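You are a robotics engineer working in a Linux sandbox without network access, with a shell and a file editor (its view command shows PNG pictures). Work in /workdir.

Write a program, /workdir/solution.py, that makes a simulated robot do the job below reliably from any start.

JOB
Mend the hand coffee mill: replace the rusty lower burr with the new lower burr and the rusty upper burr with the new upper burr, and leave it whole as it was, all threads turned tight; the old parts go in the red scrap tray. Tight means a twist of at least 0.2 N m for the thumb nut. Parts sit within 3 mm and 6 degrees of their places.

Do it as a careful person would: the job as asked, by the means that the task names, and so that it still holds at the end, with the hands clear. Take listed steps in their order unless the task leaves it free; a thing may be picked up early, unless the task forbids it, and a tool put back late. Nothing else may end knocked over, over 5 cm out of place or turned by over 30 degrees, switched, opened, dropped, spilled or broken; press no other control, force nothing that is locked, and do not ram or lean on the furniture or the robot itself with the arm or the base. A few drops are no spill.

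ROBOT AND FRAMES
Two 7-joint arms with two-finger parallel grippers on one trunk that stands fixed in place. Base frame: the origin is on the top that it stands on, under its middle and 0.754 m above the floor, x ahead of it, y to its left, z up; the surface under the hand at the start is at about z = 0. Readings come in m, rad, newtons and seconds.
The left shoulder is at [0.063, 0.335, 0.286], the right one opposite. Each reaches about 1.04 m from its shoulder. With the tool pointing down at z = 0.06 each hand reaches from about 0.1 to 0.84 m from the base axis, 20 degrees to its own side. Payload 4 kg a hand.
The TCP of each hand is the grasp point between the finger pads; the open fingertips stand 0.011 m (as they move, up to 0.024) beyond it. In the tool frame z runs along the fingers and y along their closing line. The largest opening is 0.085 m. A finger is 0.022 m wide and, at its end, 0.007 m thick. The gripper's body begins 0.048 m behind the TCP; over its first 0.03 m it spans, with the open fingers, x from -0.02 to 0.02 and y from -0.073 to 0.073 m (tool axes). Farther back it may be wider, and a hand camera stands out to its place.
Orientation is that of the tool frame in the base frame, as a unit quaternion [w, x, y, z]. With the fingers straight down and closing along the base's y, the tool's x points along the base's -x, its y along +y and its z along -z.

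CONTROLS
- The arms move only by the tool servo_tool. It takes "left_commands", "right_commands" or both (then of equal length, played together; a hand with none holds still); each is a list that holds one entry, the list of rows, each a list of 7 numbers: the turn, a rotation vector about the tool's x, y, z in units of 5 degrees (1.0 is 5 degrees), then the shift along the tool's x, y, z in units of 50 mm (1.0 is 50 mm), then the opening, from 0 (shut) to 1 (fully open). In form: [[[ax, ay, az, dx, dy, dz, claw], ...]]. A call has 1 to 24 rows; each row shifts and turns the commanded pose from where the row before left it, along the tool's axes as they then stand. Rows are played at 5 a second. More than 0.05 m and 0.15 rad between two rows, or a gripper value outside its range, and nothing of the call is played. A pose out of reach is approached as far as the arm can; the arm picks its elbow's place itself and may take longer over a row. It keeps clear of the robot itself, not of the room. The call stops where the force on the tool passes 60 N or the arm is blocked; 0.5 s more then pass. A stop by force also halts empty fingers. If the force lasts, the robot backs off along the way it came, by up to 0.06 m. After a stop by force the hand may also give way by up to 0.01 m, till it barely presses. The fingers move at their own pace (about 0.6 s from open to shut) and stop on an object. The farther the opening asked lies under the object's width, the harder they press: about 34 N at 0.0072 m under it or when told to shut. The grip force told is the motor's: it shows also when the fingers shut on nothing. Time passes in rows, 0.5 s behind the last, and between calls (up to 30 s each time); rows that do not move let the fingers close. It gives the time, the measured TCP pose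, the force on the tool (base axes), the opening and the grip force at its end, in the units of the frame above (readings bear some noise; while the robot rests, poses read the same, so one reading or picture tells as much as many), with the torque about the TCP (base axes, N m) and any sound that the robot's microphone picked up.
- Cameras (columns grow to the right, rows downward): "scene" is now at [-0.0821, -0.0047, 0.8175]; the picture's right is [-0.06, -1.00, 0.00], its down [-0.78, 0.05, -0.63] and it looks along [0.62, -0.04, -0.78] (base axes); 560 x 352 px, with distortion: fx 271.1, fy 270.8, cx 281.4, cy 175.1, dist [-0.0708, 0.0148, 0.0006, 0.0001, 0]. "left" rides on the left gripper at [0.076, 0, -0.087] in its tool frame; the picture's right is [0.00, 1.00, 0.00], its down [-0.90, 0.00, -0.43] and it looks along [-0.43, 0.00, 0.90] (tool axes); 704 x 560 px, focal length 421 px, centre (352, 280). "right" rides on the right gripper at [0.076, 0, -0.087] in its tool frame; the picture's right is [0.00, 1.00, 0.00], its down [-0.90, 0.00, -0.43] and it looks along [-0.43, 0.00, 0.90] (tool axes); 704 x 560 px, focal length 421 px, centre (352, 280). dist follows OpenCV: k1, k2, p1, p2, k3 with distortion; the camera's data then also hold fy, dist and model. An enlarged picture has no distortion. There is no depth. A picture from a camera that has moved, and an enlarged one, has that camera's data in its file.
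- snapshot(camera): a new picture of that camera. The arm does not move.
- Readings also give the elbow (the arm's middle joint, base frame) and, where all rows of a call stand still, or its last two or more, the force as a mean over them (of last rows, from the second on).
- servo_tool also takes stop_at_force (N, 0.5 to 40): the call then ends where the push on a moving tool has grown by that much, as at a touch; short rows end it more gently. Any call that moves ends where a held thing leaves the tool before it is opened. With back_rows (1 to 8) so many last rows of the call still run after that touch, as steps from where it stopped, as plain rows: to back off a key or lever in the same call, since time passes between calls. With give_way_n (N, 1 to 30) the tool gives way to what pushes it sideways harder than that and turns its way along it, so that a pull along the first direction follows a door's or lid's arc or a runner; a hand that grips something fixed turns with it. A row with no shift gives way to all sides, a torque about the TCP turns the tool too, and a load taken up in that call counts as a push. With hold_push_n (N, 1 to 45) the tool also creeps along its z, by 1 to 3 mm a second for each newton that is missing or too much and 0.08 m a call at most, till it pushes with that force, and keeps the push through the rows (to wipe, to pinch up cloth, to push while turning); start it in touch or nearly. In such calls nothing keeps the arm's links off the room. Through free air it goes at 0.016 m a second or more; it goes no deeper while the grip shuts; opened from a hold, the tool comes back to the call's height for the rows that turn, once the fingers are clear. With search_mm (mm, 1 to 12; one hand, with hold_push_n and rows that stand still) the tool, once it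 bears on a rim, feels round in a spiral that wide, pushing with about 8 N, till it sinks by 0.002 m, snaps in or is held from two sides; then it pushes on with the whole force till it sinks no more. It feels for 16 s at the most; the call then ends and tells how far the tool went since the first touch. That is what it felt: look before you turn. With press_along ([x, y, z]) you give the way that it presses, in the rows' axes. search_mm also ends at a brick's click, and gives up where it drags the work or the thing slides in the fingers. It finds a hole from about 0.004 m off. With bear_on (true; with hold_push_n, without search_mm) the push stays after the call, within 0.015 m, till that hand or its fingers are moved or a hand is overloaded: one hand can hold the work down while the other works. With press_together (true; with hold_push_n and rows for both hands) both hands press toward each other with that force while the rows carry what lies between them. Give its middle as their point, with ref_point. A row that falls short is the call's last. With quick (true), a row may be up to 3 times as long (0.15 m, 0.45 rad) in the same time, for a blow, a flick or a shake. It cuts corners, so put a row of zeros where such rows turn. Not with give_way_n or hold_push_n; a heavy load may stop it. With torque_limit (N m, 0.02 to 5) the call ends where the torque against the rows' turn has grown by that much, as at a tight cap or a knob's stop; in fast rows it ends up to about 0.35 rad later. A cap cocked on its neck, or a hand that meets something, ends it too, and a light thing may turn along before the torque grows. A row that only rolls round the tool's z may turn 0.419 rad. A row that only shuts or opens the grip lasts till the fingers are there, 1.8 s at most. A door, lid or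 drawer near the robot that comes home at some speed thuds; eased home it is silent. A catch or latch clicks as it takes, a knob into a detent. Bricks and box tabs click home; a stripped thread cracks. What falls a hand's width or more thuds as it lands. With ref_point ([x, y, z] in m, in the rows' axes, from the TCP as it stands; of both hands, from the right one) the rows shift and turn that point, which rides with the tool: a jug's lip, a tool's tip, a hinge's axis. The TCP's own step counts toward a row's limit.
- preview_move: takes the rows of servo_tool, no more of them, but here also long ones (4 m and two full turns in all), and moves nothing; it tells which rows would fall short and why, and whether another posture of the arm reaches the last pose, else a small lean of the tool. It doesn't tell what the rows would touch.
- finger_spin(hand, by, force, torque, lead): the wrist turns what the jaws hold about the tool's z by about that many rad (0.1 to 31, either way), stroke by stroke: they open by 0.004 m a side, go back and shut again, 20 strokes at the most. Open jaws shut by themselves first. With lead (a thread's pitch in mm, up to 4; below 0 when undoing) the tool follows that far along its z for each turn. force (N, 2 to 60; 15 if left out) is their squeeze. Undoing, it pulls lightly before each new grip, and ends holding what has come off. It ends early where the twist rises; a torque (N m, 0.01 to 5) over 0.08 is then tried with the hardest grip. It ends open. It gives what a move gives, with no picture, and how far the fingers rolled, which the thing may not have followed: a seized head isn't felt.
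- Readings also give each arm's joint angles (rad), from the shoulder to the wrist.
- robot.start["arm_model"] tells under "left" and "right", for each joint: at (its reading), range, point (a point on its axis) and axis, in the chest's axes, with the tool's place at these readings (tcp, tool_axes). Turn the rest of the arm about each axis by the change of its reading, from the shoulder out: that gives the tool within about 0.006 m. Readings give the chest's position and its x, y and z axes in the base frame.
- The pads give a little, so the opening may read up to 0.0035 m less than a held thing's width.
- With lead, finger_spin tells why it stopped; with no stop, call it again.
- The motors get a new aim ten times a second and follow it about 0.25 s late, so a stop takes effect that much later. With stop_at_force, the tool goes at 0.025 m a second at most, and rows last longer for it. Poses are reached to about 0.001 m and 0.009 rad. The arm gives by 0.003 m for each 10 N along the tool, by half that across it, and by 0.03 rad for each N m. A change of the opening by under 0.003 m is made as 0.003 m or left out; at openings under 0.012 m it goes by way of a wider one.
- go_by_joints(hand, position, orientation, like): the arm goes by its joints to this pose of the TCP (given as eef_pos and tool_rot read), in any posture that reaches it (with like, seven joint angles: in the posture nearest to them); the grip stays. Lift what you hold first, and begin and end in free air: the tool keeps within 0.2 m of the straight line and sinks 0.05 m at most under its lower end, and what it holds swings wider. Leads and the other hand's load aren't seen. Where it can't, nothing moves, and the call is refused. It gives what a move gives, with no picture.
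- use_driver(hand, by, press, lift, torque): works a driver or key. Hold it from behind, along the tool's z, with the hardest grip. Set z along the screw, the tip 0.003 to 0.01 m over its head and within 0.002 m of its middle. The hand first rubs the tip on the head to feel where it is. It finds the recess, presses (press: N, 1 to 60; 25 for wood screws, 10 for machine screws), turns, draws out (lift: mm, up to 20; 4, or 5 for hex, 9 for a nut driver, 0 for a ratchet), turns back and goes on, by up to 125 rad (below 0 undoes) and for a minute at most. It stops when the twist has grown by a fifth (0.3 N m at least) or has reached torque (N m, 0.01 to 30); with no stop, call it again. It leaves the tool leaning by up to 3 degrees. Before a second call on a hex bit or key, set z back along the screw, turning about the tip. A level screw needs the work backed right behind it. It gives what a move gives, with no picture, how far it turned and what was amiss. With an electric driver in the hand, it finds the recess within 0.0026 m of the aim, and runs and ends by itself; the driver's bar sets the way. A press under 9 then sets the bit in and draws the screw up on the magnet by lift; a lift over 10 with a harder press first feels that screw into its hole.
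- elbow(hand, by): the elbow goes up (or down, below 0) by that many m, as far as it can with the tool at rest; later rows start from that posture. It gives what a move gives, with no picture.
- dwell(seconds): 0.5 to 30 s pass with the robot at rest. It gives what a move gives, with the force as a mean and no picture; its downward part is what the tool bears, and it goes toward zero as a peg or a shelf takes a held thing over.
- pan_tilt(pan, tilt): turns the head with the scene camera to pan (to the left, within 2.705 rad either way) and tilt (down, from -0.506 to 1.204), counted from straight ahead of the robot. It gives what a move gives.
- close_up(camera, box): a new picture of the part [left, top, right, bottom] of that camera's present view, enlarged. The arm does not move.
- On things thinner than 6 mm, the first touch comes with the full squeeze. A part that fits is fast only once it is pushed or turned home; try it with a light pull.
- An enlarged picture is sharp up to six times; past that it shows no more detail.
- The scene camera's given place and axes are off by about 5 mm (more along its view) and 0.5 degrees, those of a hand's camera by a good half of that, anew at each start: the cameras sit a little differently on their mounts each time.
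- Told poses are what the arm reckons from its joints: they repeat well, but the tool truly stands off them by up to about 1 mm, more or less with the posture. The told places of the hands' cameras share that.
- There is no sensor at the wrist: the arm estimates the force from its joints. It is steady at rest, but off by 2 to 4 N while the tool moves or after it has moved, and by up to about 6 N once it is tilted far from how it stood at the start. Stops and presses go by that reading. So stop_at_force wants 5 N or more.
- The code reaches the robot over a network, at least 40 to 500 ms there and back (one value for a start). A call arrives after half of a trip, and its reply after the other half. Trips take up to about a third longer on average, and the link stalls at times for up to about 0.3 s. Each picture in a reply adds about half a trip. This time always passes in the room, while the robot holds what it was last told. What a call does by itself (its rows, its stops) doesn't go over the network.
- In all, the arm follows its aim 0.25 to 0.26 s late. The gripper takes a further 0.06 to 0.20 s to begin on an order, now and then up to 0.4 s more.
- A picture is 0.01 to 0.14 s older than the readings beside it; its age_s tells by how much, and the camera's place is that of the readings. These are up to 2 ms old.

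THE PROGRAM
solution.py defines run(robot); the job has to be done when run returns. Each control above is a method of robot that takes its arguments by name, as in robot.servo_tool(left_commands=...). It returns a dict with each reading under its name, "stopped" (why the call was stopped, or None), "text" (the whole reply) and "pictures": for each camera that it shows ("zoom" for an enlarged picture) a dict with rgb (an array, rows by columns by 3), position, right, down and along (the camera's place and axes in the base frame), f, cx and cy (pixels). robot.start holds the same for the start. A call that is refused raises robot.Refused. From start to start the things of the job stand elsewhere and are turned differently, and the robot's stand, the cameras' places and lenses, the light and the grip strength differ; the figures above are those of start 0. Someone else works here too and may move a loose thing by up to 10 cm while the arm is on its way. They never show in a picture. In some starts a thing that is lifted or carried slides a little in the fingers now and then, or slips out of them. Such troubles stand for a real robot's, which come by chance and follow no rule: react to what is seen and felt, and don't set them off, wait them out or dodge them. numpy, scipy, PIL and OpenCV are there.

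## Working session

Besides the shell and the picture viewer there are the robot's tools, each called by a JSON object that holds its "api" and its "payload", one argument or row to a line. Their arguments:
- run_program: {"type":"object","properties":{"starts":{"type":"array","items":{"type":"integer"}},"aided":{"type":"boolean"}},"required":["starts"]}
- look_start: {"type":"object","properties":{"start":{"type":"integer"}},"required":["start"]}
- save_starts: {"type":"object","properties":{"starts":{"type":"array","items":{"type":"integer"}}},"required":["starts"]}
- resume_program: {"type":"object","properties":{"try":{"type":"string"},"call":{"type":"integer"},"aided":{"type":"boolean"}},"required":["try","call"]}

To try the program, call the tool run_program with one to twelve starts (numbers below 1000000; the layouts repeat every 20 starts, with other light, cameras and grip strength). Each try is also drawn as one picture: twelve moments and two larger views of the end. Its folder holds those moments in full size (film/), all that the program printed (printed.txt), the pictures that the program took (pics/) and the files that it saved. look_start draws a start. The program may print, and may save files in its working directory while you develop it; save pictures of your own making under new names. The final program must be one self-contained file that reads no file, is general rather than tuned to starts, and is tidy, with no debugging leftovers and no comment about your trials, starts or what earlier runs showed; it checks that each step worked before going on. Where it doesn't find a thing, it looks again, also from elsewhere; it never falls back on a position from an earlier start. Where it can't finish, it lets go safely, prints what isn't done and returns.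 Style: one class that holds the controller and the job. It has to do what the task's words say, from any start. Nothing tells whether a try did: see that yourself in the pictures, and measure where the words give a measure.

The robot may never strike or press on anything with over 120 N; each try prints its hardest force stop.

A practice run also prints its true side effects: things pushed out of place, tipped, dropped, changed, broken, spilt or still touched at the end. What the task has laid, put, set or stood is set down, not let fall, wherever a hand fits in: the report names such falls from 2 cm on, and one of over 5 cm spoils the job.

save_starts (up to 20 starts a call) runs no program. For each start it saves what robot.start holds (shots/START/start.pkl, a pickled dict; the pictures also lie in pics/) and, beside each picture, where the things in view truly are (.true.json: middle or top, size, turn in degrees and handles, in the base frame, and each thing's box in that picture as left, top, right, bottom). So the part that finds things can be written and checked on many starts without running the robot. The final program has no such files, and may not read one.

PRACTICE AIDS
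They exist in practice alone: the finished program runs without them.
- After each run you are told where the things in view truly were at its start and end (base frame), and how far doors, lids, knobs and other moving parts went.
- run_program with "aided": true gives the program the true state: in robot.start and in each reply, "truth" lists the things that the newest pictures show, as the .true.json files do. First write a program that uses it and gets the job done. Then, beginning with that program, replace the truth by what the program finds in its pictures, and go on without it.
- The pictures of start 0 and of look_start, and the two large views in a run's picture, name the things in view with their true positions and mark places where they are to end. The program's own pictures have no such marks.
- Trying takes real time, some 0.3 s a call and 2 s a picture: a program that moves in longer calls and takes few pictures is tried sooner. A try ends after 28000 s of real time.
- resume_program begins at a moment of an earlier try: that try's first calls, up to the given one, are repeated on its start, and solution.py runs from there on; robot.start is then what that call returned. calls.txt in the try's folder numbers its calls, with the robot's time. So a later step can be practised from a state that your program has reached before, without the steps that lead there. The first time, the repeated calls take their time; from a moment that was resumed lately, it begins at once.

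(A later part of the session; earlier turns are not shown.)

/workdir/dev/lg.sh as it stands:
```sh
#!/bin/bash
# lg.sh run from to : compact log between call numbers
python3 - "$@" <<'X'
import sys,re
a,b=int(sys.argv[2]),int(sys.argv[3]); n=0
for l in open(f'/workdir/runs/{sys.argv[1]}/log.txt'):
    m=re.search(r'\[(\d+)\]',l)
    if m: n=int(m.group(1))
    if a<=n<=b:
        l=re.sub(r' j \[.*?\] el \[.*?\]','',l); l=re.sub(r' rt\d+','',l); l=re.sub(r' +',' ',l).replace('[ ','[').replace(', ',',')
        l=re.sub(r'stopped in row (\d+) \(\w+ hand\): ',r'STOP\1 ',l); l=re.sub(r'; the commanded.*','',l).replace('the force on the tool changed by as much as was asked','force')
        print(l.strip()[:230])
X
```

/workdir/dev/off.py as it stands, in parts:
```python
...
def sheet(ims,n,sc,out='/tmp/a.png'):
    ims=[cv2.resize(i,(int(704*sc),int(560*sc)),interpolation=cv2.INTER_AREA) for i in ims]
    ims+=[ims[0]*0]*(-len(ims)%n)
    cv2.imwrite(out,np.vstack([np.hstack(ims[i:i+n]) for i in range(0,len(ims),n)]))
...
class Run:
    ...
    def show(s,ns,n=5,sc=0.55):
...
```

{"api": "run_program", "payload": {
  "starts": [0,1,2,3,4,8,13,14,58],
  "aided": true
}}

```text
start 0: the program ran to its end; ended at 885 s after 356 calls; force stops 0; side effects: mill scrap is still touched; picture: runs/029_start0/film.png
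truly, at the start (base frame, m): new lower burr middle [0.486, -0.175, 0.019], turned 176.0 degrees; new upper burr middle [0.545, -0.25, 0.023], turned 90.0 degrees; burr housing middle [0.505, 0.02, 0.139], turned 90.0 degrees; bean hopper middle [0.505, 0.02, 0.191], turned 90.0 degrees; mill crank middle [0.505, 0.064, 0.246], turned 90.0 degrees; thumb nut middle [0.505, 0.02, 0.247], turned 90.0 degrees; rusty upper burr middle [0.505, 0.02, 0.14], turned 90.0 degrees; mill scrap top [0.545, 0.275, 0.016], turned 90.0 degrees; coffee mill leaflet middle [0.175, 0.02, 0.133], turned 90.0 degrees; coffee mill base middle [0.508, 0.02, 0.131], turned 90.0 degrees
truly, at the end (base frame, m): new lower burr middle [0.486, -0.175, 0.019], turned 176.0 degrees; new upper burr middle [0.545, -0.25, 0.023], turned 90.0 degrees; burr housing middle [0.505, 0.02, 0.139], turned 90.0 degrees; bean hopper middle [0.505, 0.02, 0.191], turned 90.0 degrees; mill crank middle [0.478, 0.217, 0.033], turned 105.0 degrees; thumb nut middle [0.386, -0.09, 0.021], turned 31.0 degrees; rusty upper burr middle [0.505, 0.02, 0.14], turned 90.0 degrees; mill scrap top [0.545, 0.275, 0.016], turned 90.0 degrees; red scrap tray middle [0.545, 0.275, 0.025], turned 90.0 degrees; coffee mill base middle [0.508, 0.02, 0.131], turned 90.0 degrees; oak work board middle [0.48, 0.02, 0.006], turned 90.0 degrees; coffee mill leaflet middle [0.175, 0.02, 0.133], turned 90.0 degrees
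DROPPED crank right 0 9  TRUE [0.478, 0.217, 0.033] [0.009, 0.057] yaw 105.0 tilt 2
RECOVERED crank done  TRUE [0.478, 0.217, 0.033] [0.009, 0.057] yaw 105.0 tilt 2
RIG FAILED the fingers met something above the crank
RECOVERED crank done  TRUE [0.478, 0.217, 0.033] [0.009, 0.057] yaw 105.0 tilt 2
RIG FAILED the fingers met something above the crank
Mishap: the fingers met something above the crank.
Mishap: the fingers met something above the crank.
Mishap: the fingers met something above the crank.
Mishap: the fingers met something above the crank.
Mishap: the crank could not be measured.
Mishap: the fingers met something above the crank.
Mishap: the fingers met something above the crank.
Mishap: the fingers met something above the crank.
Mishap: the fingers met something above the crank.
RECOVERED crank failed  TRUE [0.478, 0.217, 0.033] [0.009, 0.057] yaw 105.0 tilt 2

start 1: the program ran to its end; ended at 1394 s after 481 calls; force stops 0; side effects: none; picture: runs/029_start1/film.png
truly, at the start (base frame, m): new lower burr middle [0.674, -0.278, 0.013], turned -77.0 degrees; new upper burr middle [0.595, -0.3, 0.023], turned 90.0 degrees; burr housing middle [0.555, -0.03, 0.139], turned 90.0 degrees; bean hopper middle [0.555, -0.03, 0.191], turned 90.0 degrees; mill crank middle [0.555, 0.014, 0.246], turned 90.0 degrees; thumb nut middle [0.555, -0.03, 0.247], turned 90.0 degrees; mill scrap top [0.595, 0.225, 0.016], turned 90.0 degrees; coffee mill leaflet middle [0.225, -0.03, 0.133], turned 90.0 degrees; coffee mill base middle [0.558, -0.03, 0.131], turned 90.0 degrees; oak work board middle [0.53, -0.03, 0.006], turned 90.0 degrees
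truly, at the end (base frame, m): new lower burr middle [0.674, -0.278, 0.013], turned -77.0 degrees; new upper burr middle [0.595, -0.3, 0.023], turned 90.0 degrees; burr housing middle [0.555, -0.031, 0.139], turned 90.0 degrees; bean hopper middle [0.555, -0.031, 0.191], turned 90.0 degrees; mill crank middle [0.555, 0.014, 0.244], turned 90.0 degrees; thumb nut middle [0.475, -0.18, 0.021], turned 30.0 degrees; rusty upper burr middle [0.555, -0.03, 0.14], turned 90.0 degrees; mill scrap top [0.599, 0.231, 0.016], turned 90.0 degrees; coffee mill base middle [0.558, -0.03, 0.131], turned 90.0 degrees; oak work board middle [0.53, -0.03, 0.006], turned 90.0 degrees; red scrap tray middle [0.599, 0.231, 0.025], turned 90.0 degrees; coffee mill leaflet middle [0.225, -0.03, 0.133], turned 90.0 degrees
DROPPED crank right 12 0  TRUE [0.573, 0.135, 0.039] [0.008, 0.07] yaw -107.0 tilt 92
RECOVERED crank done  TRUE [0.483, 0.14, 0.033] [0.009, 0.057] yaw 136.0 tilt 2
DROPPED crank left 0 3  TRUE [0.553, 0.13, 0.032] [0.007, 0.058] yaw -76.0 tilt 176
RECOVERED crank done  TRUE [0.529, 0.108, 0.033] [0.009, 0.057] yaw -44.0 tilt 2
DROPPED crank left 0 3  TRUE [0.555, 0.147, 0.03] [0.001, 0.059] yaw -117.0 tilt 172
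RECOVERED crank done  TRUE [0.555, 0.014, 0.244] [0.22, 0.269] yaw 90.0 tilt 3

start 2: the program ran to its end; ended at 1103 s after 472 calls; force stops 0; side effects: none; picture: runs/029_start2/film.png
truly, at the start (base frame, m): new lower burr middle [0.711, -0.258, 0.007], turned 14.0 degrees; new upper burr middle [0.595, -0.3, 0.023], turned 90.0 degrees; burr housing middle [0.555, -0.03, 0.139], turned 90.0 degrees; bean hopper middle [0.555, -0.03, 0.191], turned 90.0 degrees; mill crank middle [0.555, 0.014, 0.246], turned 90.0 degrees; thumb nut middle [0.555, -0.03, 0.247], turned 90.0 degrees; mill scrap top [0.595, 0.225, 0.016], turned 90.0 degrees; coffee mill leaflet middle [0.225, -0.03, 0.133], turned 90.0 degrees; coffee mill base middle [0.558, -0.03, 0.131], turned 90.0 degrees; oak work board middle [0.53, -0.03, 0.006], turned 90.0 degrees; icing tip middle [0.18, -0.33, 0.019], turned 99.0 degrees; red scrap tray middle [0.595, 0.225, 0.025], turned 90.0 degrees
truly, at the end (base frame, m): new lower burr middle [0.711, -0.258, 0.007], turned 14.0 degrees; new upper burr middle [0.595, -0.3, 0.023], turned 90.0 degrees; burr housing middle [0.555, -0.03, 0.139], turned 90.0 degrees; bean hopper middle [0.555, -0.03, 0.191], turned 90.0 degrees; mill crank middle [0.523, 0.149, 0.033], turned -62.0 degrees; thumb nut middle [0.475, -0.181, 0.021], turned 38.0 degrees; rusty upper burr middle [0.555, -0.03, 0.14], turned 90.0 degrees; mill scrap top [0.552, 0.228, 0.016], turned 115.0 degrees; red scrap tray middle [0.552, 0.228, 0.025], turned 115.0 degrees; coffee mill base middle [0.558, -0.03, 0.131], turned 90.0 degrees; oak work board middle [0.53, -0.03, 0.006], turned 90.0 degrees; coffee mill leaflet middle [0.225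, -0.03, 0.133], turned 90.0 degrees; icing tip middle [0.18, -0.33, 0.019], turned 99.0 degrees
Mishap: the thumb nut slipped out of the fingers.
NUT 1 97 None  TRUE [0.555, -0.03, 0.252] [0.243, 0.261] yaw 154.0 tilt 0
DROPPED crank right 27 7  TRUE [0.529, 0.161, 0.024] [-0.015, 0.062] yaw -73.0 tilt 138
Mishap: the fingers did not close on the crank.
Mishap: the fingers met something above the crank.
Mishap: the fingers met something above the crank.
Mishap: the fingers met something above the crank.
Mishap: the fingers did not close on the crank.
RECOVERED crank done  TRUE [0.523, 0.149, 0.033] [0.009, 0.057] yaw -62.0 tilt 2
RIG FAILED the fingers met something above the crank
RECOVERED crank done  TRUE [0.523, 0.149, 0.033] [0.009, 0.057] yaw -62.0 tilt 2
RIG FAILED the fingers met something above the crank
Mishap: the fingers met something above the crank.
Mishap: the fingers met something above the crank.
Mishap: the fingers met something above the crank.
Mishap: the fingers met something above the crank.
Mishap: the fingers met something above the crank.
Mishap: the fingers met something above the crank.
Mishap: the fingers met something above the crank.
Mishap: the fingers met something above the crank.
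Mishap: the fingers met something above the crank.
RECOVERED crank failed  TRUE [0.523, 0.149, 0.033] [0.009, 0.057] yaw -62.0 tilt 2

start 3: the program ran to its end; ended at 744 s after 315 calls; force stops 0; side effects: none; picture: runs/029_start3/film.png
truly, at the start (base frame, m): new lower burr middle [0.518, -0.26, 0.019], turned -31.0 degrees; new upper burr middle [0.595, -0.3, 0.023], turned 90.0 degrees; burr housing middle [0.555, -0.03, 0.139], turned 90.0 degrees; bean hopper middle [0.555, -0.03, 0.191], turned 90.0 degrees; mill crank middle [0.555, 0.014, 0.246], turned 90.0 degrees; thumb nut middle [0.555, -0.03, 0.247], turned 90.0 degrees; mill scrap top [0.595, 0.225, 0.016], turned 90.0 degrees; coffee mill leaflet middle [0.225, -0.03, 0.133], turned 90.0 degrees; coffee mill base middle [0.558, -0.03, 0.131], turned 90.0 degrees; oak work board middle [0.53, -0.03, 0.006], turned 90.0 degrees; red scrap tray middle [0.595, 0.225, 0.025], turned 90.0 degrees
truly, at the end (base frame, m): new lower burr middle [0.518, -0.26, 0.019], turned -31.0 degrees; new upper burr middle [0.595, -0.3, 0.023], turned 90.0 degrees; burr housing middle [0.555, -0.03, 0.139], turned 90.0 degrees; bean hopper middle [0.555, -0.03, 0.191], turned 90.0 degrees; mill crank middle [0.555, 0.014, 0.244], turned 91.0 degrees; thumb nut middle [0.475, -0.18, 0.021], turned 32.0 degrees; rusty upper burr middle [0.555, -0.03, 0.14], turned 90.0 degrees; mill scrap top [0.598, 0.228, 0.016], turned 91.0 degrees; coffee mill base middle [0.558, -0.03, 0.131], turned 90.0 degrees; oak work board middle [0.53, -0.03, 0.006], turned 90.0 degrees; red scrap tray middle [0.598, 0.228, 0.025], turned 91.0 degrees; coffee mill leaflet middle [0.225, -0.03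, 0.133], turned 90.0 degrees
DROPPED crank right 4 5  TRUE [0.548, 0.119, 0.022] [-0.018, 0.062] yaw -75.0 tilt 159
RECOVERED crank done  TRUE [0.488, 0.139, 0.033] [0.009, 0.057] yaw -44.0 tilt 2
DROPPED crank left 5 18  TRUE [0.506, 0.098, 0.025] [0.005, 0.044] yaw -54.0 tilt 76
RECOVERED crank done  TRUE [0.486, 0.141, 0.033] [0.009, 0.057] yaw 129.0 tilt 2
RIG FAILED the crank slipped out of the fingers
RECOVERED crank done  TRUE [0.555, 0.014, 0.244] [0.22, 0.269] yaw 91.0 tilt 3

start 4: the program ran to its end; ended at 1134 s after 450 calls; force stops 0; side effects: mill crank was dropped, not set down; picture: runs/029_start4/film.png
truly, at the start (base frame, m): new lower burr middle [0.46, -0.247, 0.019], turned -100.0 degrees; new upper burr middle [0.545, -0.25, 0.023], turned 90.0 degrees; burr housing middle [0.505, 0.02, 0.139], turned 90.0 degrees; bean hopper middle [0.505, 0.02, 0.191], turned 90.0 degrees; mill crank middle [0.505, 0.064, 0.246], turned 90.0 degrees; thumb nut middle [0.505, 0.02, 0.247], turned 90.0 degrees; rusty upper burr middle [0.505, 0.02, 0.14], turned 90.0 degrees; mill scrap top [0.545, 0.275, 0.016], turned 90.0 degrees; coffee mill leaflet middle [0.175, 0.02, 0.133], turned 90.0 degrees; coffee mill base middle [0.508, 0.02, 0.131], turned 90.0 degrees
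truly, at the end (base frame, m): new lower burr middle [0.46, -0.247, 0.019], turned -100.0 degrees; new upper burr middle [0.545, -0.25, 0.023], turned 90.0 degrees; burr housing middle [0.505, 0.02, 0.139], turned 90.0 degrees; bean hopper middle [0.504, 0.019, 0.191], turned 89.0 degrees; mill crank middle [0.505, 0.064, 0.244], turned 90.0 degrees; thumb nut middle [0.386, -0.091, 0.021], turned 32.0 degrees; rusty upper burr middle [0.505, 0.02, 0.14], turned 90.0 degrees; mill scrap top [0.545, 0.281, 0.016], turned 88.0 degrees; coffee mill base middle [0.507, 0.02, 0.131], turned 90.0 degrees; oak work board middle [0.48, 0.02, 0.006], turned 90.0 degrees; red scrap tray middle [0.545, 0.281, 0.025], turned 88.0 degrees; coffee mill leaflet middle [0.175, 0.02, 0.133], turned 90.0 degrees
DROPPED crank right 17 2  TRUE [0.542, 0.117, 0.03] [0.009, 0.051] yaw 158.0 tilt 100
RECOVERED crank done  TRUE [0.406, 0.214, 0.033] [0.009, 0.057] yaw -82.0 tilt 2
DROPPED crank left 1 6  TRUE [0.509, 0.147, 0.026] [-0.016, 0.069] yaw -87.0 tilt 155
Mishap: the crank slipped out of the fingers.
RECOVERED crank done  TRUE [0.438, 0.191, 0.033] [0.009, 0.057] yaw -42.0 tilt 2
DROPPED crank left 0 4  TRUE [0.532, 0.15, 0.025] [0.005, 0.044] yaw -56.0 tilt 76
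Mishap: the crank slipped out of the fingers.
RECOVERED crank done  TRUE [0.505, 0.064, 0.244] [0.22, 0.269] yaw 90.0 tilt 3

start 8: the program ran to its end; ended at 1006 s after 363 calls; force stops 0; side effects: none; picture: runs/029_start8/film.png
truly, at the start (base frame, m): new lower burr middle [0.511, -0.216, 0.019], turned 111.0 degrees; new upper burr middle [0.595, -0.25, 0.023], turned 90.0 degrees; burr housing middle [0.555, 0.02, 0.139], turned 90.0 degrees; bean hopper middle [0.555, 0.02, 0.191], turned 90.0 degrees; mill crank middle [0.555, 0.064, 0.246], turned 90.0 degrees; thumb nut middle [0.555, 0.02, 0.247], turned 90.0 degrees; mill scrap top [0.595, 0.275, 0.016], turned 90.0 degrees; coffee mill leaflet middle [0.225, 0.02, 0.133], turned 90.0 degrees; coffee mill base middle [0.558, 0.02, 0.131], turned 90.0 degrees; red scrap tray middle [0.595, 0.275, 0.025], turned 90.0 degrees; oak work board middle [0.53, 0.02, 0.006], turned 90.0 degrees
truly, at the end (base frame, m): new lower burr middle [0.511, -0.216, 0.019], turned 111.0 degrees; new upper burr middle [0.595, -0.25, 0.023], turned 90.0 degrees; burr housing middle [0.555, 0.02, 0.139], turned 90.0 degrees; bean hopper middle [0.556, 0.019, 0.191], turned 89.0 degrees; mill crank middle [0.554, 0.064, 0.244], turned 91.0 degrees; thumb nut middle [0.475, -0.131, 0.021], turned 31.0 degrees; rusty upper burr middle [0.555, 0.02, 0.14], turned 90.0 degrees; mill scrap top [0.595, 0.277, 0.016], turned 89.0 degrees; coffee mill base middle [0.558, 0.02, 0.131], turned 90.0 degrees; oak work board middle [0.53, 0.02, 0.006], turned 90.0 degrees; red scrap tray middle [0.595, 0.277, 0.025], turned 89.0 degrees; coffee mill leaflet middle [0.225, 0.02, 0.133], turned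 90.0 degrees
DROPPED crank right 23 11  TRUE [0.525, 0.173, 0.025] [0.005, 0.044] yaw -99.0 tilt 76
RECOVERED crank done  TRUE [0.483, 0.192, 0.033] [0.009, 0.057] yaw 136.0 tilt 2
DROPPED crank left 22 9  TRUE [0.481, 0.157, 0.025] [0.005, 0.044] yaw -53.0 tilt 76
RECOVERED crank done  TRUE [0.482, 0.191, 0.033] [0.009, 0.057] yaw 135.0 tilt 2
DROPPED crank left 0 13  TRUE [0.623, 0.178, 0.024] [0.005, 0.042] yaw -177.0 tilt 75
RECOVERED crank done  TRUE [0.554, 0.064, 0.244] [0.22, 0.269] yaw 91.0 tilt 3

start 13: the program ran to its end; ended at 1178 s after 451 calls; force stops 0; side effects: mill crank is still touched; mill scrap is still touched; picture: runs/029_start13/film.png
truly, at the start (base frame, m): new lower burr middle [0.542, -0.219, 0.019], turned 175.0 degrees; new upper burr middle [0.595, -0.3, 0.023], turned 90.0 degrees; burr housing middle [0.555, -0.03, 0.139], turned 90.0 degrees; bean hopper middle [0.555, -0.03, 0.191], turned 90.0 degrees; mill crank middle [0.555, 0.014, 0.246], turned 90.0 degrees; thumb nut middle [0.555, -0.03, 0.247], turned 90.0 degrees; mill scrap top [0.595, 0.225, 0.016], turned 90.0 degrees; coffee mill leaflet middle [0.225, -0.03, 0.133], turned 90.0 degrees
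truly, at the end (base frame, m): new lower burr middle [0.542, -0.219, 0.019], turned 175.0 degrees; new upper burr middle [0.595, -0.3, 0.023], turned 90.0 degrees; burr housing middle [0.555, -0.03, 0.139], turned 90.0 degrees; bean hopper middle [0.555, -0.032, 0.191], turned 90.0 degrees; mill crank middle [0.526, 0.172, 0.034], turned 112.0 degrees; thumb nut middle [0.434, -0.141, 0.021], turned 30.0 degrees; rusty upper burr middle [0.555, -0.03, 0.14], turned 90.0 degrees; mill scrap top [0.562, 0.234, 0.016], turned 112.0 degrees; red scrap tray middle [0.562, 0.234, 0.025], turned 112.0 degrees; coffee mill base middle [0.558, -0.03, 0.131], turned 90.0 degrees; oak work board middle [0.53, -0.03, 0.006], turned 90.0 degrees; coffee mill leaflet middle [0.225, -0.03, 0.133], turned 90.0 degrees; icing tip middle [0.18, -0.33, 0.019], turned 99.0 degrees
DROPPED crank right 14 3  TRUE [0.594, 0.125, 0.038] [0.007, 0.069] yaw -140.0 tilt 94
RECOVERED crank done  TRUE [0.484, 0.141, 0.033] [0.009, 0.057] yaw 134.0 tilt 2
DROPPED crank left 26 11  TRUE [0.478, 0.133, 0.025] [0.005, 0.044] yaw -49.0 tilt 76
RECOVERED crank done  TRUE [0.484, 0.141, 0.033] [0.009, 0.057] yaw 134.0 tilt 2
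DROPPED crank left 0 9  TRUE [0.532, 0.173, 0.033] [0.009, 0.057] yaw 106.0 tilt 2
Mishap: the fingers met something above the crank.
Mishap: the fingers met something above the crank.
Mishap: the fingers met something above the crank.
Mishap: the fingers met something above the crank.
Mishap: the fingers met something above the crank.
Mishap: the fingers met something above the crank.
Mishap: the fingers did not close on the crank.
Mishap: the fingers met something above the crank.
Mishap: the fingers did not close on the crank.
RECOVERED crank failed  TRUE [0.529, 0.173, 0.033] [0.009, 0.057] yaw 111.0 tilt 2

start 14: the program ran to its end; ended at 747 s after 309 calls; force stops 0; side effects: none; picture: runs/029_start14/film.png
truly, at the start (base frame, m): new lower burr middle [0.566, -0.326, 0.017], turned 93.0 degrees; new upper burr middle [0.545, -0.25, 0.023], turned 90.0 degrees; burr housing middle [0.505, 0.02, 0.139], turned 90.0 degrees; bean hopper middle [0.505, 0.02, 0.191], turned 90.0 degrees; mill crank middle [0.505, 0.064, 0.246], turned 90.0 degrees; thumb nut middle [0.505, 0.02, 0.247], turned 90.0 degrees; rusty upper burr middle [0.505, 0.02, 0.14], turned 90.0 degrees; mill scrap top [0.545, 0.275, 0.016], turned 90.0 degrees; coffee mill base middle [0.508, 0.02, 0.131], turned 90.0 degrees; red scrap tray middle [0.545, 0.275, 0.025], turned 90.0 degrees; coffee mill leaflet middle [0.175, 0.02, 0.133], turned 90.0 degrees; oak work board middle [0.48, 0.02, 0.006], turned 90.0 degrees
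truly, at the end (base frame, m): new lower burr middle [0.566, -0.326, 0.017], turned 93.0 degrees; new upper burr middle [0.545, -0.25, 0.023], turned 90.0 degrees; burr housing middle [0.505, 0.02, 0.139], turned 90.0 degrees; bean hopper middle [0.505, 0.02, 0.191], turned 90.0 degrees; mill crank middle [0.504, 0.064, 0.244], turned 91.0 degrees; thumb nut middle [0.385, -0.091, 0.021], turned 31.0 degrees; rusty upper burr middle [0.505, 0.02, 0.14], turned 90.0 degrees; mill scrap top [0.547, 0.273, 0.016], turned 91.0 degrees; coffee mill base middle [0.508, 0.02, 0.131], turned 90.0 degrees; oak work board middle [0.48, 0.02, 0.006], turned 90.0 degrees; red scrap tray middle [0.547, 0.273, 0.025], turned 91.0 degrees; coffee mill leaflet middle [0.175, 0.02, 0.133], turned 90.0 degrees
DROPPED crank right 23 14  TRUE [0.448, 0.221, 0.025] [0.005, 0.044] yaw -68.0 tilt 76
RECOVERED crank done  TRUE [0.434, 0.191, 0.033] [0.009, 0.057] yaw 134.0 tilt 2
DROPPED crank left 0 17  TRUE [0.549, 0.233, 0.041] [0.014, 0.068] yaw 111.0 tilt 131
RECOVERED crank done  TRUE [0.434, 0.188, 0.033] [0.009, 0.057] yaw 136.0 tilt 2
DROPPED crank left 24 5  TRUE [0.522, 0.175, 0.025] [0.005, 0.044] yaw -157.0 tilt 76
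RECOVERED crank done  TRUE [0.504, 0.064, 0.244] [0.22, 0.269] yaw 91.0 tilt 3

start 58: the program ran to its end; ended at 818 s after 324 calls; force stops 0; side effects: none; picture: runs/029_start58/film.png
truly, at the start (base frame, m): new lower burr middle [0.512, -0.332, 0.015], turned 160.0 degrees; new upper burr middle [0.545, -0.25, 0.023], turned 90.0 degrees; burr housing middle [0.505, 0.02, 0.139], turned 90.0 degrees; bean hopper middle [0.505, 0.02, 0.191], turned 90.0 degrees; mill crank middle [0.505, 0.064, 0.246], turned 90.0 degrees; thumb nut middle [0.505, 0.02, 0.247], turned 90.0 degrees; rusty upper burr middle [0.505, 0.02, 0.14], turned 90.0 degrees; mill scrap top [0.545, 0.275, 0.016], turned 90.0 degrees; coffee mill leaflet middle [0.175, 0.02, 0.133], turned 90.0 degrees
truly, at the end (base frame, m): new lower burr middle [0.512, -0.332, 0.015], turned 160.0 degrees; new upper burr middle [0.545, -0.25, 0.023], turned 90.0 degrees; burr housing middle [0.505, 0.02, 0.139], turned 90.0 degrees; bean hopper middle [0.505, 0.02, 0.191], turned 90.0 degrees; mill crank middle [0.505, 0.064, 0.244], turned 90.0 degrees; thumb nut middle [0.426, -0.13, 0.021], turned 35.0 degrees; rusty upper burr middle [0.505, 0.02, 0.14], turned 90.0 degrees; mill scrap top [0.545, 0.277, 0.016], turned 90.0 degrees; coffee mill base middle [0.508, 0.02, 0.131], turned 90.0 degrees; oak work board middle [0.48, 0.02, 0.006], turned 90.0 degrees; red scrap tray middle [0.545, 0.277, 0.025], turned 90.0 degrees; coffee mill leaflet middle [0.175, 0.02, 0.133], turned 90.0 degrees
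DROPPED crank right 0 1  TRUE [0.506, 0.144, 0.027] [-0.015, 0.07] yaw -91.0 tilt 155
RECOVERED crank done  TRUE [0.424, 0.217, 0.033] [0.009, 0.057] yaw -91.0 tilt 2
DROPPED crank left 2 5  TRUE [0.551, 0.182, 0.036] [0.005, 0.067] yaw -139.0 tilt 81
RECOVERED crank done  TRUE [0.435, 0.187, 0.033] [0.009, 0.057] yaw -51.0 tilt 2
RIG FAILED the crank slipped out of the fingers
RECOVERED crank done  TRUE [0.505, 0.064, 0.244] [0.22, 0.269] yaw 90.0 tilt 3
```

```bash
cd /workdir/dev && python3 - <<'X'
from off import *
ims=[]
for d in ('029_start0','029_start2','029_start13'):
    r=Run(d); L=r.states['lies']; ims+=r.show(L[-3][0])
sheet(ims,6,0.45)
X
cd ..; for s in 0 13; do dev/lg.sh 029_start$s 200 999 | grep -B1 -E "Mishap" | grep -vE "^--|Mishap" | cut -c1-150; done; dev/lg.sh 029_start4 100 999 | grep -B6 -A6 -E "Mishap" | cut -c1-190
```

```text
[208] t536.3 l close_in.feel [482.4 194. 60.7] h-74.9 e [-0.5 -0.2 22.8] [0.2 -0.1 0.2] F [-0.4,0.5,2.7] Tz 0.07 w 0.0364 ["STOP7 force
FIT [271] crank sup 0.89 col 1.00 [488.9 173.4 11.8] lean 0.0 yaw -75.0 moved [0.7 -1.6 -0.2] TRUE [0.478,0.217,0.033] [0.009,0.057] yaw 105.0 tilt 2
[290] t712.6 l close_in.feel [481.3 200. 63. ] h104.9 e [-0.5 -0.5 25.1] [0.1 -0. 0. ] F [-3.5,1.1,2.2] Tz 0.1 w 0.0364 ["STOP6 force
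[312] t772.5 l close_in.feel [480.8 205.5 63. ] h105.1 e [0.5 0.2 24.4] [0. -0.3 0.2] F [0.0,1.2,3.4] Tz -0.03 w 0.0364 ["STOP7 force
[337] t837.8 l close_in.feel [471.5 240.6 54.4] h105.0 e [0.6 0.5 20. ] [-0. -0.1 0.1] F [-2.5,1.4,0.3] Tz 0.22 w 0.0364 ["STOP7 force
[356] t885.0 l close_in.feel [482.3 194.5 60.6] h-75.0 e [-0.6 0.1 22.6] [-0.2 -0.3 0. ] F [-2.3,0.8,3.8] Tz -0.04 w 0.0364 ["STOP7 force
[280] t731.7 l close_in.feel [538.1 149.9 59.7] h-73.7 e [0.6 -0.6 21.9] [0.1 -0.2 -0.1] F [1.5,-1.4,1.5] Tz -0.11 w 0.0364 ["STOP7 force
[300] t791.6 l close_in.feel [538.5 149.9 59.6] h-73.4 e [0.3 -0.5 22. ] [0. -0.2 0.2] F [1.4,0.5,2.1] Tz 0.02 w 0.036 ["STOP7 force
[318] t836.2 l close_in.feel [536.6 155. 59.7] h106.6 e [-0.2 0.7 21.5] [-0. -0.3 0.2] F [-0.1,-0.7,2.6] Tz 0.11 w 0.0364 ["STOP7 force
[337] t879.7 l close_in.feel [538.4 151.6 59.6] h-73.5 e [0.9 0.8 21.5] [-0.2 -0.3 0.1] F [0.4,-0.6,2.1] Tz 0.05 w 0.036 ["STOP7 force
[355] t922.4 l close_in.feel [534.8 160.8 55.8] h106.4 e [0.2 0.1 17.2] [-0.2 -0.4 0. ] F [0.7,0.8,1.8] Tz -0.1 w 0.036 ["STOP9 force
[377] t972.7 l close_in.feel [534.1 162.8 51.9] h-73.4 e [0.5 -0.5 18.1] [0. -0.2 0.2] F [1.8,0.7,-0.5] Tz -0.3 w 0.0364 ["STOP8 force
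[396] t1025.0 l grip.fingers [535.2 161.2 41.3] h106.5 e [0.4 -0.4 2.6] [-0.1 -0. 0.1] F [2.0,-0.1,6.0] Tz 0.42 w 0.0192
[422] t1093.5 l close_in.feel [532.4 167.9 45.9] h111.5 e [1.2 0.3 11.3] [-0.1 -0.5 0.2] F [1.1,1.5,0.5] Tz -0.08 w 0.0364 ["STOP13 force
[451] t1177.5 l grip.fingers [528.8 176.4 41.8] h-68.3 e [1.2 -0. 2.6] [-0. -0.1 0.2] F [2.7,2.1,5.3] Tz 0.27 w 0.0188
[241] t582.9 l close_in.travel [461.9 180. 310.4] h-126.7 e [0.2 -0.3 0.4] [-0. -0. -0.2] F [2.0,1.8,-0.9] Tz -0.03 w 0.0279
[242] t592.2 l travel.move [462.8 181.4 92.2] h-126.7 e [1.1 1.1 -1.2] [-0. -0. -0.2] F [2.9,1.1,1.3] Tz 0.07 w 0.04
[243] t596.0 l close_in.feel [462.7 181. 47.8] h-126.7 e [1. 0.7 -0.6] [-0. -0. -0.2] F [1.2,1.4,-0.4] Tz -0.03 w 0.04
[244] t597.1 l grip.fingers [462.9 181. 47.7] h-126.7 e [1.2 0.7 -0.7] [-0. -0. -0.2] F [1.6,1.3,-0.2] Tz -0.03 w 0.0253
[245] t598.5 l lift.feel [462.6 181.4 67.6] h-126.7 e [0.9 1.1 0.1] [-0. -0. -0.2] F [1.3,0.2,-2.3] Tz -0.05 w 0.0253
[246] t601.1 l travel.move [462.4 181. 161.9] h-126.7 e [0.7 0.7 -148.1] [-0.2 0. -0.2] F [2.5,0.9,-2.1] Tz -0.06 w 0.0 ['STOP4 the held thing left the tool
Mishap: the crank slipped out of the fingers.
[247] t602.1 l back_off.fingers [462.7 181. 162.4] h-126.7 e [0.3 0. 0.5] [-0. 0. -0.] F [2.1,1.1,-1.8] Tz -0.04 w 0.0099
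[248] t604.2 l back_off.feel [462.1 180.7 201.8] h-126.7 e [-0.3 -0.3 -0.1] [-0. 0. -0.] F [2.2,1.2,-0.8] Tz -0.03 w 0.0099
[249] t605.5 l travel.move [461.7 181.1 309.9] h-126.7 e [-0.7 0.1 -0.1] [0. -0.1 -0.1] F [1.9,1.1,-1.5] Tz -0.08 w 0.0099
[251] t609.5 l look_at.travel [436.1 271.3 408.8] h-89.8 e [0. 0.6 0.5] [0. 0.1 0.2] F [-0.4,-0.6,0.0] Tz -0.15 w 0.0099
FIT [253] tray sup 0.64 col 1.00 [544.5 277.3 11.5] lean 0.1 yaw 89.2 moved [1.2 -2.2 -0.5] TRUE [0.545,0.278,0.025] [0.012,0.038] yaw 89.0 tilt 0
[254] t610.8 l travel.move [445.4 261.1 373.8] h-89.9 e [0.1 -0.3 -0.5] [0. 0. 0.1] F [0.1,0.1,1.2] Tz -0.01 w 0.0099
--
[407] t1044.4 l close_in.travel [439.2 319.6 310. ] h1.8 e [-0.1 -0.2 -0. ] [-0.1 0.1 0. ] F [1.1,1.4,0.0] Tz -0.05 w 0.0229
[408] t1053.9 l travel.move [439.3 320.3 86.9] h1.8 e [0. 0.5 -0.2] [-0.1 0.1 0. ] F [1.4,1.1,0.0] Tz 0.12 w 0.04
[409] t1057.7 l close_in.feel [440. 320.6 42.3] h1.8 e [0.7 0.8 0.2] [-0.1 0.1 0. ] F [1.5,-0.5,-0.9] Tz -0.01 w 0.04
[410] t1058.8 l grip.fingers [440. 320.6 42.4] h1.7 e [0.7 0.8 0.3] [-0.1 0.1 -0.1] F [1.7,-0.5,-1.0] Tz -0.01 w 0.026
[411] t1060.4 l lift.feel [439.9 320.7 63.8] h1.7 e [0.6 0.9 0.7] [-0.1 0.1 -0.1] F [1.1,1.2,-2.9] Tz -0.05 w 0.026
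[412] t1063.7 l travel.move [439.9 320.5 228. ] h1.7 e [0.6 0.7 -82. ] [-0.1 -0. -0.1] F [1.8,1.9,-1.1] Tz -0.02 w 0.0 ['heard: thud','STOP7 the held thing left the tool
Mishap: the crank slipped out of the fingers.
[413] t1064.7 l back_off.fingers [440. 320.5 228.1] h1.7 e [0.1 0. 0.1] [-0. 0. -0.] F [1.9,1.8,-1.2] Tz -0.01 w 0.0099
[414] t1066.8 l back_off.feel [439.7 320.9 268. ] h1.7 e [-0.2 0.4 0. ] [-0. 0. -0.] F [1.8,0.8,-1.0] Tz -0.02 w 0.0099
[415] t1067.7 l travel.move [439.9 320.9 310.1] h1.7 e [0. 0.4 0.1] [0. -0.1 0. ] F [2.2,1.3,-0.7] Tz -0.03 w 0.0099
[418] t1075.3 l look_at.travel [409.1 289.4 408.4] h-89.9 e [0.1 0.3 0.1] [0.2 -0.1 0.1] F [1.7,0.4,0.2] Tz -0.24 w 0.0099
FIT [420] tray sup 0.66 col 0.85 [545.5 280.5 11.2] lean 0.0 yaw 88.7 moved [1.2 -1.1 -0.8] TRUE [0.545,0.281,0.025] [0.012,0.038] yaw 88.0 tilt 0
[421] t1076.7 l travel.move [415.8 287.9 373.8] h-89.9 e [-0.3 -0.2 -0.5] [0.1 0.1 0.1] F [1.1,-0.6,0.8] Tz -0.05 w 0.0099
```

View /tmp/a.png

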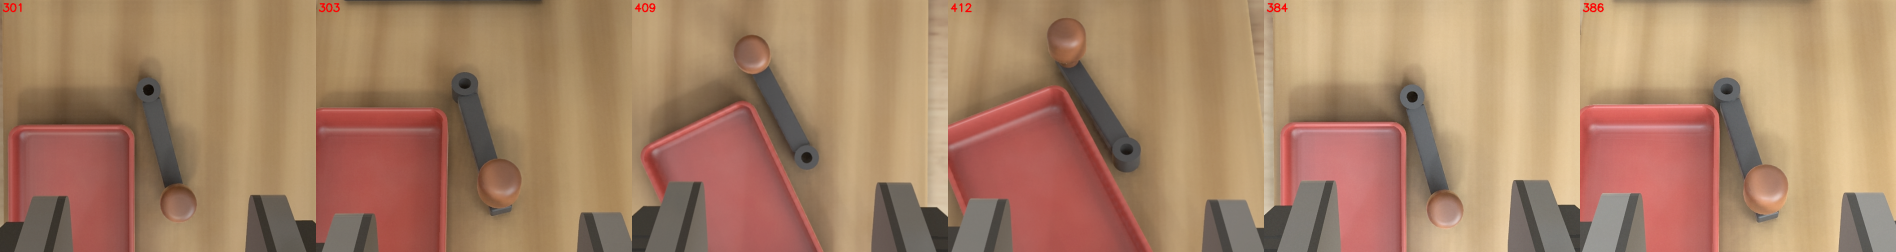

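```bash
cd /workdir; dev/lg.sh 029_start4 422 999 | cut -c1-190 | grep -v "FIT.*hopper"; tail -5 runs/029_start4/printed.txt; ls runs/029_start4
```

```text
[423] t1079.3 l look_at.travel [415.6 469.4 310.3] h-90.1 e [-0.5 1.1 -0.1] [-0.1 -0.1 -0.1] F [2.3,-0.8,1.2] Tz -0.3 w 0.0099
LIES [422] crank True 0 [430. 250.4 13.1] lean 3.2 yaw -87.7 [(0.46,80,3),(0.58,160,92),(0.8,0,-88)] cpu 7 TRUE [0.429,0.296,0.033] [0.009,0.057] yaw 92.0 tilt 2
[426] t1091.2 l find.travel [429.4 272.5 310.1] h-87.8 e [0.1 -0.3 0.1] [-0.1 -0.1 -0.1] F [1.5,0.4,0.1] Tz -0.16 w 0.0099
[427] t1092.7 l travel.move [429.1 272.9 98.2] h-87.8 e [-0.2 0.1 -0.2] [-0.1 -0.1 -0.1] F [1.4,1.2,0.6] Tz 0.09 w 0.0361
FIT [428] crank sup 0.89 col 1.00 [429.5 251.9 11.9] lean 0.0 yaw -87.4 moved [-0.5 1.5 -0.1] TRUE [0.429,0.296,0.033] [0.009,0.057] yaw 92.0 tilt 2
[429] t1093.7 l travel.move [428.5 272.6 83.3] h-87.4 e [-0.1 -0.3 -0.1] [-0.1 0. 0. ] F [1.6,1.6,0.4] Tz 0.13 w 0.0361
[430] t1097.5 l close_in.feel [428.6 272.6 38.7] h-87.4 e [0. -0.3 0.3] [-0.1 0. 0. ] F [1.2,1.1,1.8] Tz -0.03 w 0.0361
[431] t1098.6 l grip.fingers [428.6 272.5 38.7] h-87.4 e [0. -0.4 0.3] [-0.1 0. 0. ] F [1.2,1.0,1.8] Tz -0.03 w 0.0141
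[432] t1100.6 l lift.feel [428.9 272.7 68.1] h-87.4 e [0.3 -0.2 -0.3] [-0.3 -0.2 0. ] F [2.1,0.9,-1.1] Tz -0.11 w 0.0141
[433] t1103.1 l travel.move [428.8 273.2 310.2] h-87.4 e [0.2 0.3 0.2] [-0.3 -0. 0. ] F [2.4,1.1,-2.4] Tz -0.1 w 0.0141
[434] t1105.4 l travel.move [504.8 39.3 309.6] h-89.2 e [0. -0.2 -0.4] [0. -0.1 0.1] F [0.9,1.4,-2.2] Tz -0.04 w 0.0141
FIT [436] crank sup 0.81 col 1.00 [504.4 20. 281.9] lean 0.7 yaw -89.2 moved [-0.8 0.3 -0.1] TRUE [0.505,0.063,0.304] [0.28,0.327] yaw 91.0 tilt 2
[437] t1106.9 l travel.move [505.4 38. 291.9] h-89.3 e [0.1 -0.5 -0.3] [-0. -0.2 0.1] F [1.9,0.3,-0.2] Tz 0.07 w 0.0141
[438] t1107.8 l thread_on.feel [505.5 38. 283.1] h-89.2 e [0.2 -0.5 -0.3] [-0. -0.2 0.1] F [1.3,0.9,0.3] Tz 0.08 w 0.0141
[439] t1108.6 l thread_on.move [505.4 39.3 282. ] h-89.2 e [0.4 0.3 -0.4] [-0. -0.2 0.1] F [1.5,0.5,0.7] Tz 0.11 w 0.0141
[440] t1112.0 l lower.feel [504.6 39.3 260. ] h-89.4 e [-0.4 0.3 10.5] [0. 0.2 -0. ] F [0.3,1.5,-1.2] Tz 0.02 w 0.0141 ["STOP14 force
FIT [441] crank sup 0.71 col 1.00 [504.3 20.5 232.3] lean 1.6 yaw -89.4 moved [0.1 -0.2 0.5] TRUE [0.505,0.064,0.255] [0.233,0.277] yaw 91.0 tilt 0
[442] t1114.2 l lower.feel [504.9 39.2 250.8] h-89.5 e [-0.1 0.2 2.1] [-0. 0.3 -0.2] F [-0.9,1.3,3.9] Tz 0.07 w 0.0141
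[443] t1115.6 l let_go.fingers [504.8 39.2 250.8] h-89.4 e [-0.2 0.2 2.1] [-0. 0.1 -0. ] F [2.1,0.1,1.3] Tz 0.11 w 0.0361
[444] t1116.5 l travel.move [505.1 38.5 309.8] h-89.4 e [0.1 -0.5 -0.2] [0. 0. -0.1] F [1.0,0.1,-1.9] Tz -0.05 w 0.0361
[445] t1120.0 l stand_by.travel [449.7 370.2 360.1] h-60.0 e [-0.3 0.2 0.1] [-0.1 0.3 -0. ] F [1.1,0.3,0.4] Tz -0.07 w 0.0361
[449] t1133.6 r find.travel [505.1 41. 310.6] h-89.4 e [0.3 0.1 0.1] [0.1 0.2 0.2] F [2.6,0.9,0.8] Tz -0.02 w 0.018
FIT [450] crank sup 0.82 col 0.94 [504.9 19.7 224.1] lean 0.0 yaw -89.9 moved [-0.1 -0.2 0.1] TRUE [0.505,0.064,0.244] [0.22,0.269] yaw 90.0 tilt 3
MISFIT crank 0.05 axis [504.9 19.8 12. ] lean 0.0 yaw -0.0
RECOVERED crank done TRUE [0.505,0.064,0.244] [0.22,0.269] yaw 90.0 tilt 3
Mishap: the crank slipped out of the fingers.
RECOVERED crank done  TRUE [0.438, 0.191, 0.033] [0.009, 0.057] yaw -42.0 tilt 2
DROPPED crank left 0 4  TRUE [0.532, 0.15, 0.025] [0.005, 0.044] yaw -56.0 tilt 76
Mishap: the crank slipped out of the fingers.
RECOVERED crank done  TRUE [0.505, 0.064, 0.244] [0.22, 0.269] yaw 90.0 tilt 3
calls.txt
film
film.png
log.pkl
log.txt
pics
printed.txt
solution.py
```

```bash
cd /workdir; dev/lg.sh 029_start4 95 425 | grep -E "let_go|lower.feel|DROPPED|LIES|grip.fingers" | sed -E 's/\[\(.*\)\]//' | cut -c1-170
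```

```text
[99] t228.2 r grip.fingers [504.1 40.9 250.2] h-87.7 e [-0. 0. -0.3] [0.1 -0.1 -0.2] F [1.4,0.4,-0.4] Tz -0.14 w 0.0141
[102] t231.8 r let_go.fingers [499.6 25.3 306.2] h-89.8 e [-0.2 -0.1 0. ] [-0.1 0. 0.2] F [2.3,0.6,-0.7] Tz 0.04 w 0.018 ['heard: thud']
DROPPED crank right 17 2 TRUE [0.542,0.117,0.03] [0.009,0.051] yaw 158.0 tilt 100
LIES [114] crank True 80 [543. 115.2 17.5] lean 9.7 yaw 66.1  cpu 3 TRUE [0.542,0.117,0.03] [0.009,0.052] yaw 156.0 tilt 94
[124] t284.2 l grip.fingers [513. 152.3 40.6] h66.0 e [-0.5 0.6 -0.9] [0. 0.1 -0.1] F [-0.5,1.4,0.3] Tz 0.1 w 0.0255
[138] t320.8 l lower.feel [439.1 176.5 53.7] h-179.3 e [-0.2 -0.6 2.7] [0.4 0.1 0. ] F [0.0,0.2,3.7] Tz 0.1 w 0.0253
[139] t322.2 l let_go.fingers [439. 176.5 53.6] h-179.4 e [-0.3 -0.6 2.6] [0.3 0.1 -0.1] F [-0.2,0.1,-0.9] Tz 0.12 w 0.0473
LIES [147] crank True 0 [399.7 258.7 14.8] lean 6.6 yaw 97.9  cpu 9 TRUE [0.406,0.214,0.033] [0.009,0.057] yaw -82.0 tilt 2
[161] t369.3 l grip.fingers [402.9 237.5 38.6] h98.1 e [-0.2 0. 0.6] [-0.1 0.2 0.1] F [1.1,1.1,0.6] Tz 0.02 w 0.0141
[166] t385.5 l let_go.fingers [505.1 43.1 306.9] h-89.8 e [0.4 0.2 -0. ] [-0.1 -0.1 0.2] F [0.5,0.1,-0.3] Tz -0.08 w 0.018 ['heard: thud']
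DROPPED crank left 1 6 TRUE [0.509,0.147,0.026] [-0.016,0.069] yaw -87.0 tilt 155
LIES [182] crank True 160 [509.1 149. 7.8] lean 5.9 yaw -87.5  cpu 7 TRUE [0.509,0.147,0.026] [-0.016,0.069] yaw -87.0 tilt 155
[192] t460.5 l grip.fingers [508.9 168.9 47.1] h93.0 e [-0.1 0.2 0.9] [0.2 0. -0.1] F [1.8,1.2,1.5] Tz -0.05 w 0.0141
[200] t483.1 l lower.feel [424.3 302.8 47.9] h90.8 e [0.3 -0. 3.6] [0.1 0.1 0. ] F [0.6,0.7,0.9] Tz 0.04 w 0.0141 ["STOP15 force
[201] t484.0 l let_go.fingers [424.3 302.7 47.9] h90.8 e [0.3 -0.1 0. ] [0.1 0.1 0. ] F [1.0,0.3,0.4] Tz 0.02 w 0.0279
LIES [212] crank True 160 [425.9 279.5 12.2] lean 1.9 yaw -89.3  cpu 9 TRUE [0.426,0.28,0.022] [-0.017,0.061] yaw -89.0 tilt 160
[219] t531.2 l grip.fingers [426.6 283.4 53.6] h-89.3 e [-0.7 1.4 -1.1] [0.1 0.1 -0. ] F [1.3,0.4,1.6] Tz 0.13 w 0.0141
[228] t556.9 l lower.feel [446.2 211.2 55.9] h-44.9 e [0.3 -0.2 2.5] [0. -0.2 0.1] F [0.3,0.8,0.9] Tz 0.08 w 0.0141 ["STOP15 force
[229] t557.9 l let_go.fingers [446.2 211.3 55.8] h-44.9 e [0.3 -0.1 -0.1] [0. -0.2 0.1] F [0.6,0.9,0.3] Tz 0.09 w 0.0279
LIES [237] crank True 80 [436.6 214.1 16.8] lean 8.9 yaw -126.5  cpu 9 TRUE [0.437,0.215,0.025] [0.005,0.044] yaw -37.0 tilt 76
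[244] t597.1 l grip.fingers [462.9 181. 47.7] h-126.7 e [1.2 0.7 -0.7] [-0. -0. -0.2] F [1.6,1.3,-0.2] Tz -0.03 w 0.0253
LIES [255] crank True 80 [432.9 203.4 12.6] lean 5.4 yaw -130.4  cpu 7 TRUE [0.433,0.206,0.025] [0.005,0.044] yaw -41.0 tilt 76
[266] t654.2 l grip.fingers [428.5 226.3 42. ] h139.8 e [-0.1 0. 1.2] [0.3 0. 0.2] F [2.6,0.1,1.8] Tz -0.04 w 0.0092
[273] t686.8 l lower.feel [407.5 260.5 44.2] h-89.9 e [-0.2 -0.8 2.3] [-0.2 0.1 0.1] F [-0.3,1.0,1.1] Tz -0.04 w 0.0088 ["STOP15 force
[274] t687.9 l let_go.fingers [407.4 260.5 44.2] h-89.9 e [-0.3 -0.8 0. ] [-0.2 0.1 0.1] F [0.1,1.1,0.5] Tz -0.04 w 0.0231
LIES [281] crank True 80 [424.1 276.5 10.9] lean 4.7 yaw 1.3  cpu 8 TRUE [0.423,0.279,0.025] [0.005,0.044] yaw 91.0 tilt 76
[290] t729.6 l grip.fingers [437.8 318.6 40.4] h1.3 e [-0.5 0.5 0.3] [0.1 -0. 0. ] F [1.7,1.3,1.1] Tz 0.0 w 0.026
[300] t759.1 l lower.feel [474.8 173.4 54.3] h-134.2 e [0.1 -0.3 0.7] [0.5 0.2 -0.1] F [2.7,0.3,3.5] Tz -0.11 w 0.026
[301] t760.0 l let_go.fingers [474.8 174.3 53.6] h-134.3 e [0.1 0.6 0. ] [0. 0.1 -0.3] F [2.3,-0.2,0.2] Tz -0.28 w 0.0484
LIES [309] crank True 0 [405.3 219. 11.4] lean 1.8 yaw 138.2  cpu 8 TRUE [0.438,0.191,0.033] [0.009,0.057] yaw -42.0 tilt 2
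[324] t807.0 l grip.fingers [421.1 206.7 38.3] h138.1 e [0.4 -0.1 0.3] [-0. -0. 0.1] F [1.3,-0.3,0.9] Tz -0.07 w 0.0141
[329] t824.8 l let_go.fingers [505. 43.2 306.7] h-89.9 e [0. -0.1 0. ] [-0.1 0.1 0.1] F [2.9,1.2,-0.5] Tz -0.15 w 0.018 ['heard: thud']
DROPPED crank left 0 4 TRUE [0.532,0.15,0.025] [0.005,0.044] yaw -56.0 tilt 76
LIES [345] crank False 0 [505. 19.9 224. ] lean 0.0 yaw -89.9  cpu 7 TRUE [0.532,0.15,0.025] [0.005,0.044] yaw -56.0 tilt 76
LIES [349] crank True 80 [532. 149.7 12.6] lean 4.8 yaw -145.8  cpu 7 TRUE [0.532,0.15,0.025] [0.005,0.044] yaw -56.0 tilt 76
[356] t905.5 l grip.fingers [542.9 160.9 40.7] h-55.9 e [0.8 0.2 0. ] [0.1 0.1 -0.1] F [3.5,0.7,2.3] Tz -0.11 w 0.0088
[363] t933.4 l lower.feel [408.1 277.8 40.3] h89.8 e [0.2 -0.6 2.4] [-0.2 0. -0.2] F [1.8,2.0,2.4] Tz 0.04 w 0.0088 ["STOP15 force
[364] t934.4 l let_go.fingers [408.1 277.7 40.3] h89.8 e [0.2 -0.7 0. ] [-0.2 0. -0.2] F [2.0,1.4,1.3] Tz 0.06 w 0.0231
LIES [375] crank True 80 [419.4 281.6 4.8] lean 9.1 yaw 0.1  cpu 8 TRUE [0.423,0.281,0.025] [0.005,0.044] yaw 90.0 tilt 76
[383] t983.1 l grip.fingers [407.7 263.3 36.1] h-89.8 e [0.3 0.2 0.4] [-0. 0.2 0.1] F [0.8,0.1,2.7] Tz -0.14 w 0.0088
[389] t1003.5 l lower.feel [408.5 262. 37.8] h-90.4 e [0.3 0.7 0.2] [-0.1 0.1 0. ] F [2.1,0.4,2.6] Tz -0.06 w 0.0088
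[390] t1004.4 l let_go.fingers [409. 261.7 38.1] h-90.4 e [0.8 0.4 0.5] [-0.2 -0. -0. ] F [2.9,0.5,4.0] Tz -0.06 w 0.0231
LIES [397] crank False 80 [425.2 280.6 12. ] lean 0.0 yaw 0.0  cpu 8 TRUE [0.426,0.28,0.025] [0.005,0.044] yaw 91.0 tilt 76
LIES [402] crank True 80 [426.2 278.4 12.2] lean 5.6 yaw 1.8  cpu 8 TRUE [0.426,0.28,0.025] [0.005,0.044] yaw 91.0 tilt 76
[410] t1058.8 l grip.fingers [440. 320.6 42.4] h1.7 e [0.7 0.8 0.3] [-0.1 0.1 -0.1] F [1.7,-0.5,-1.0] Tz -0.01 w 0.026
LIES [422] crank True 0 [430. 250.4 13.1] lean 3.2 yaw -87.7  cpu 7 TRUE [0.429,0.296,0.033] [0.009,0.057] yaw 92.0 tilt 2
```

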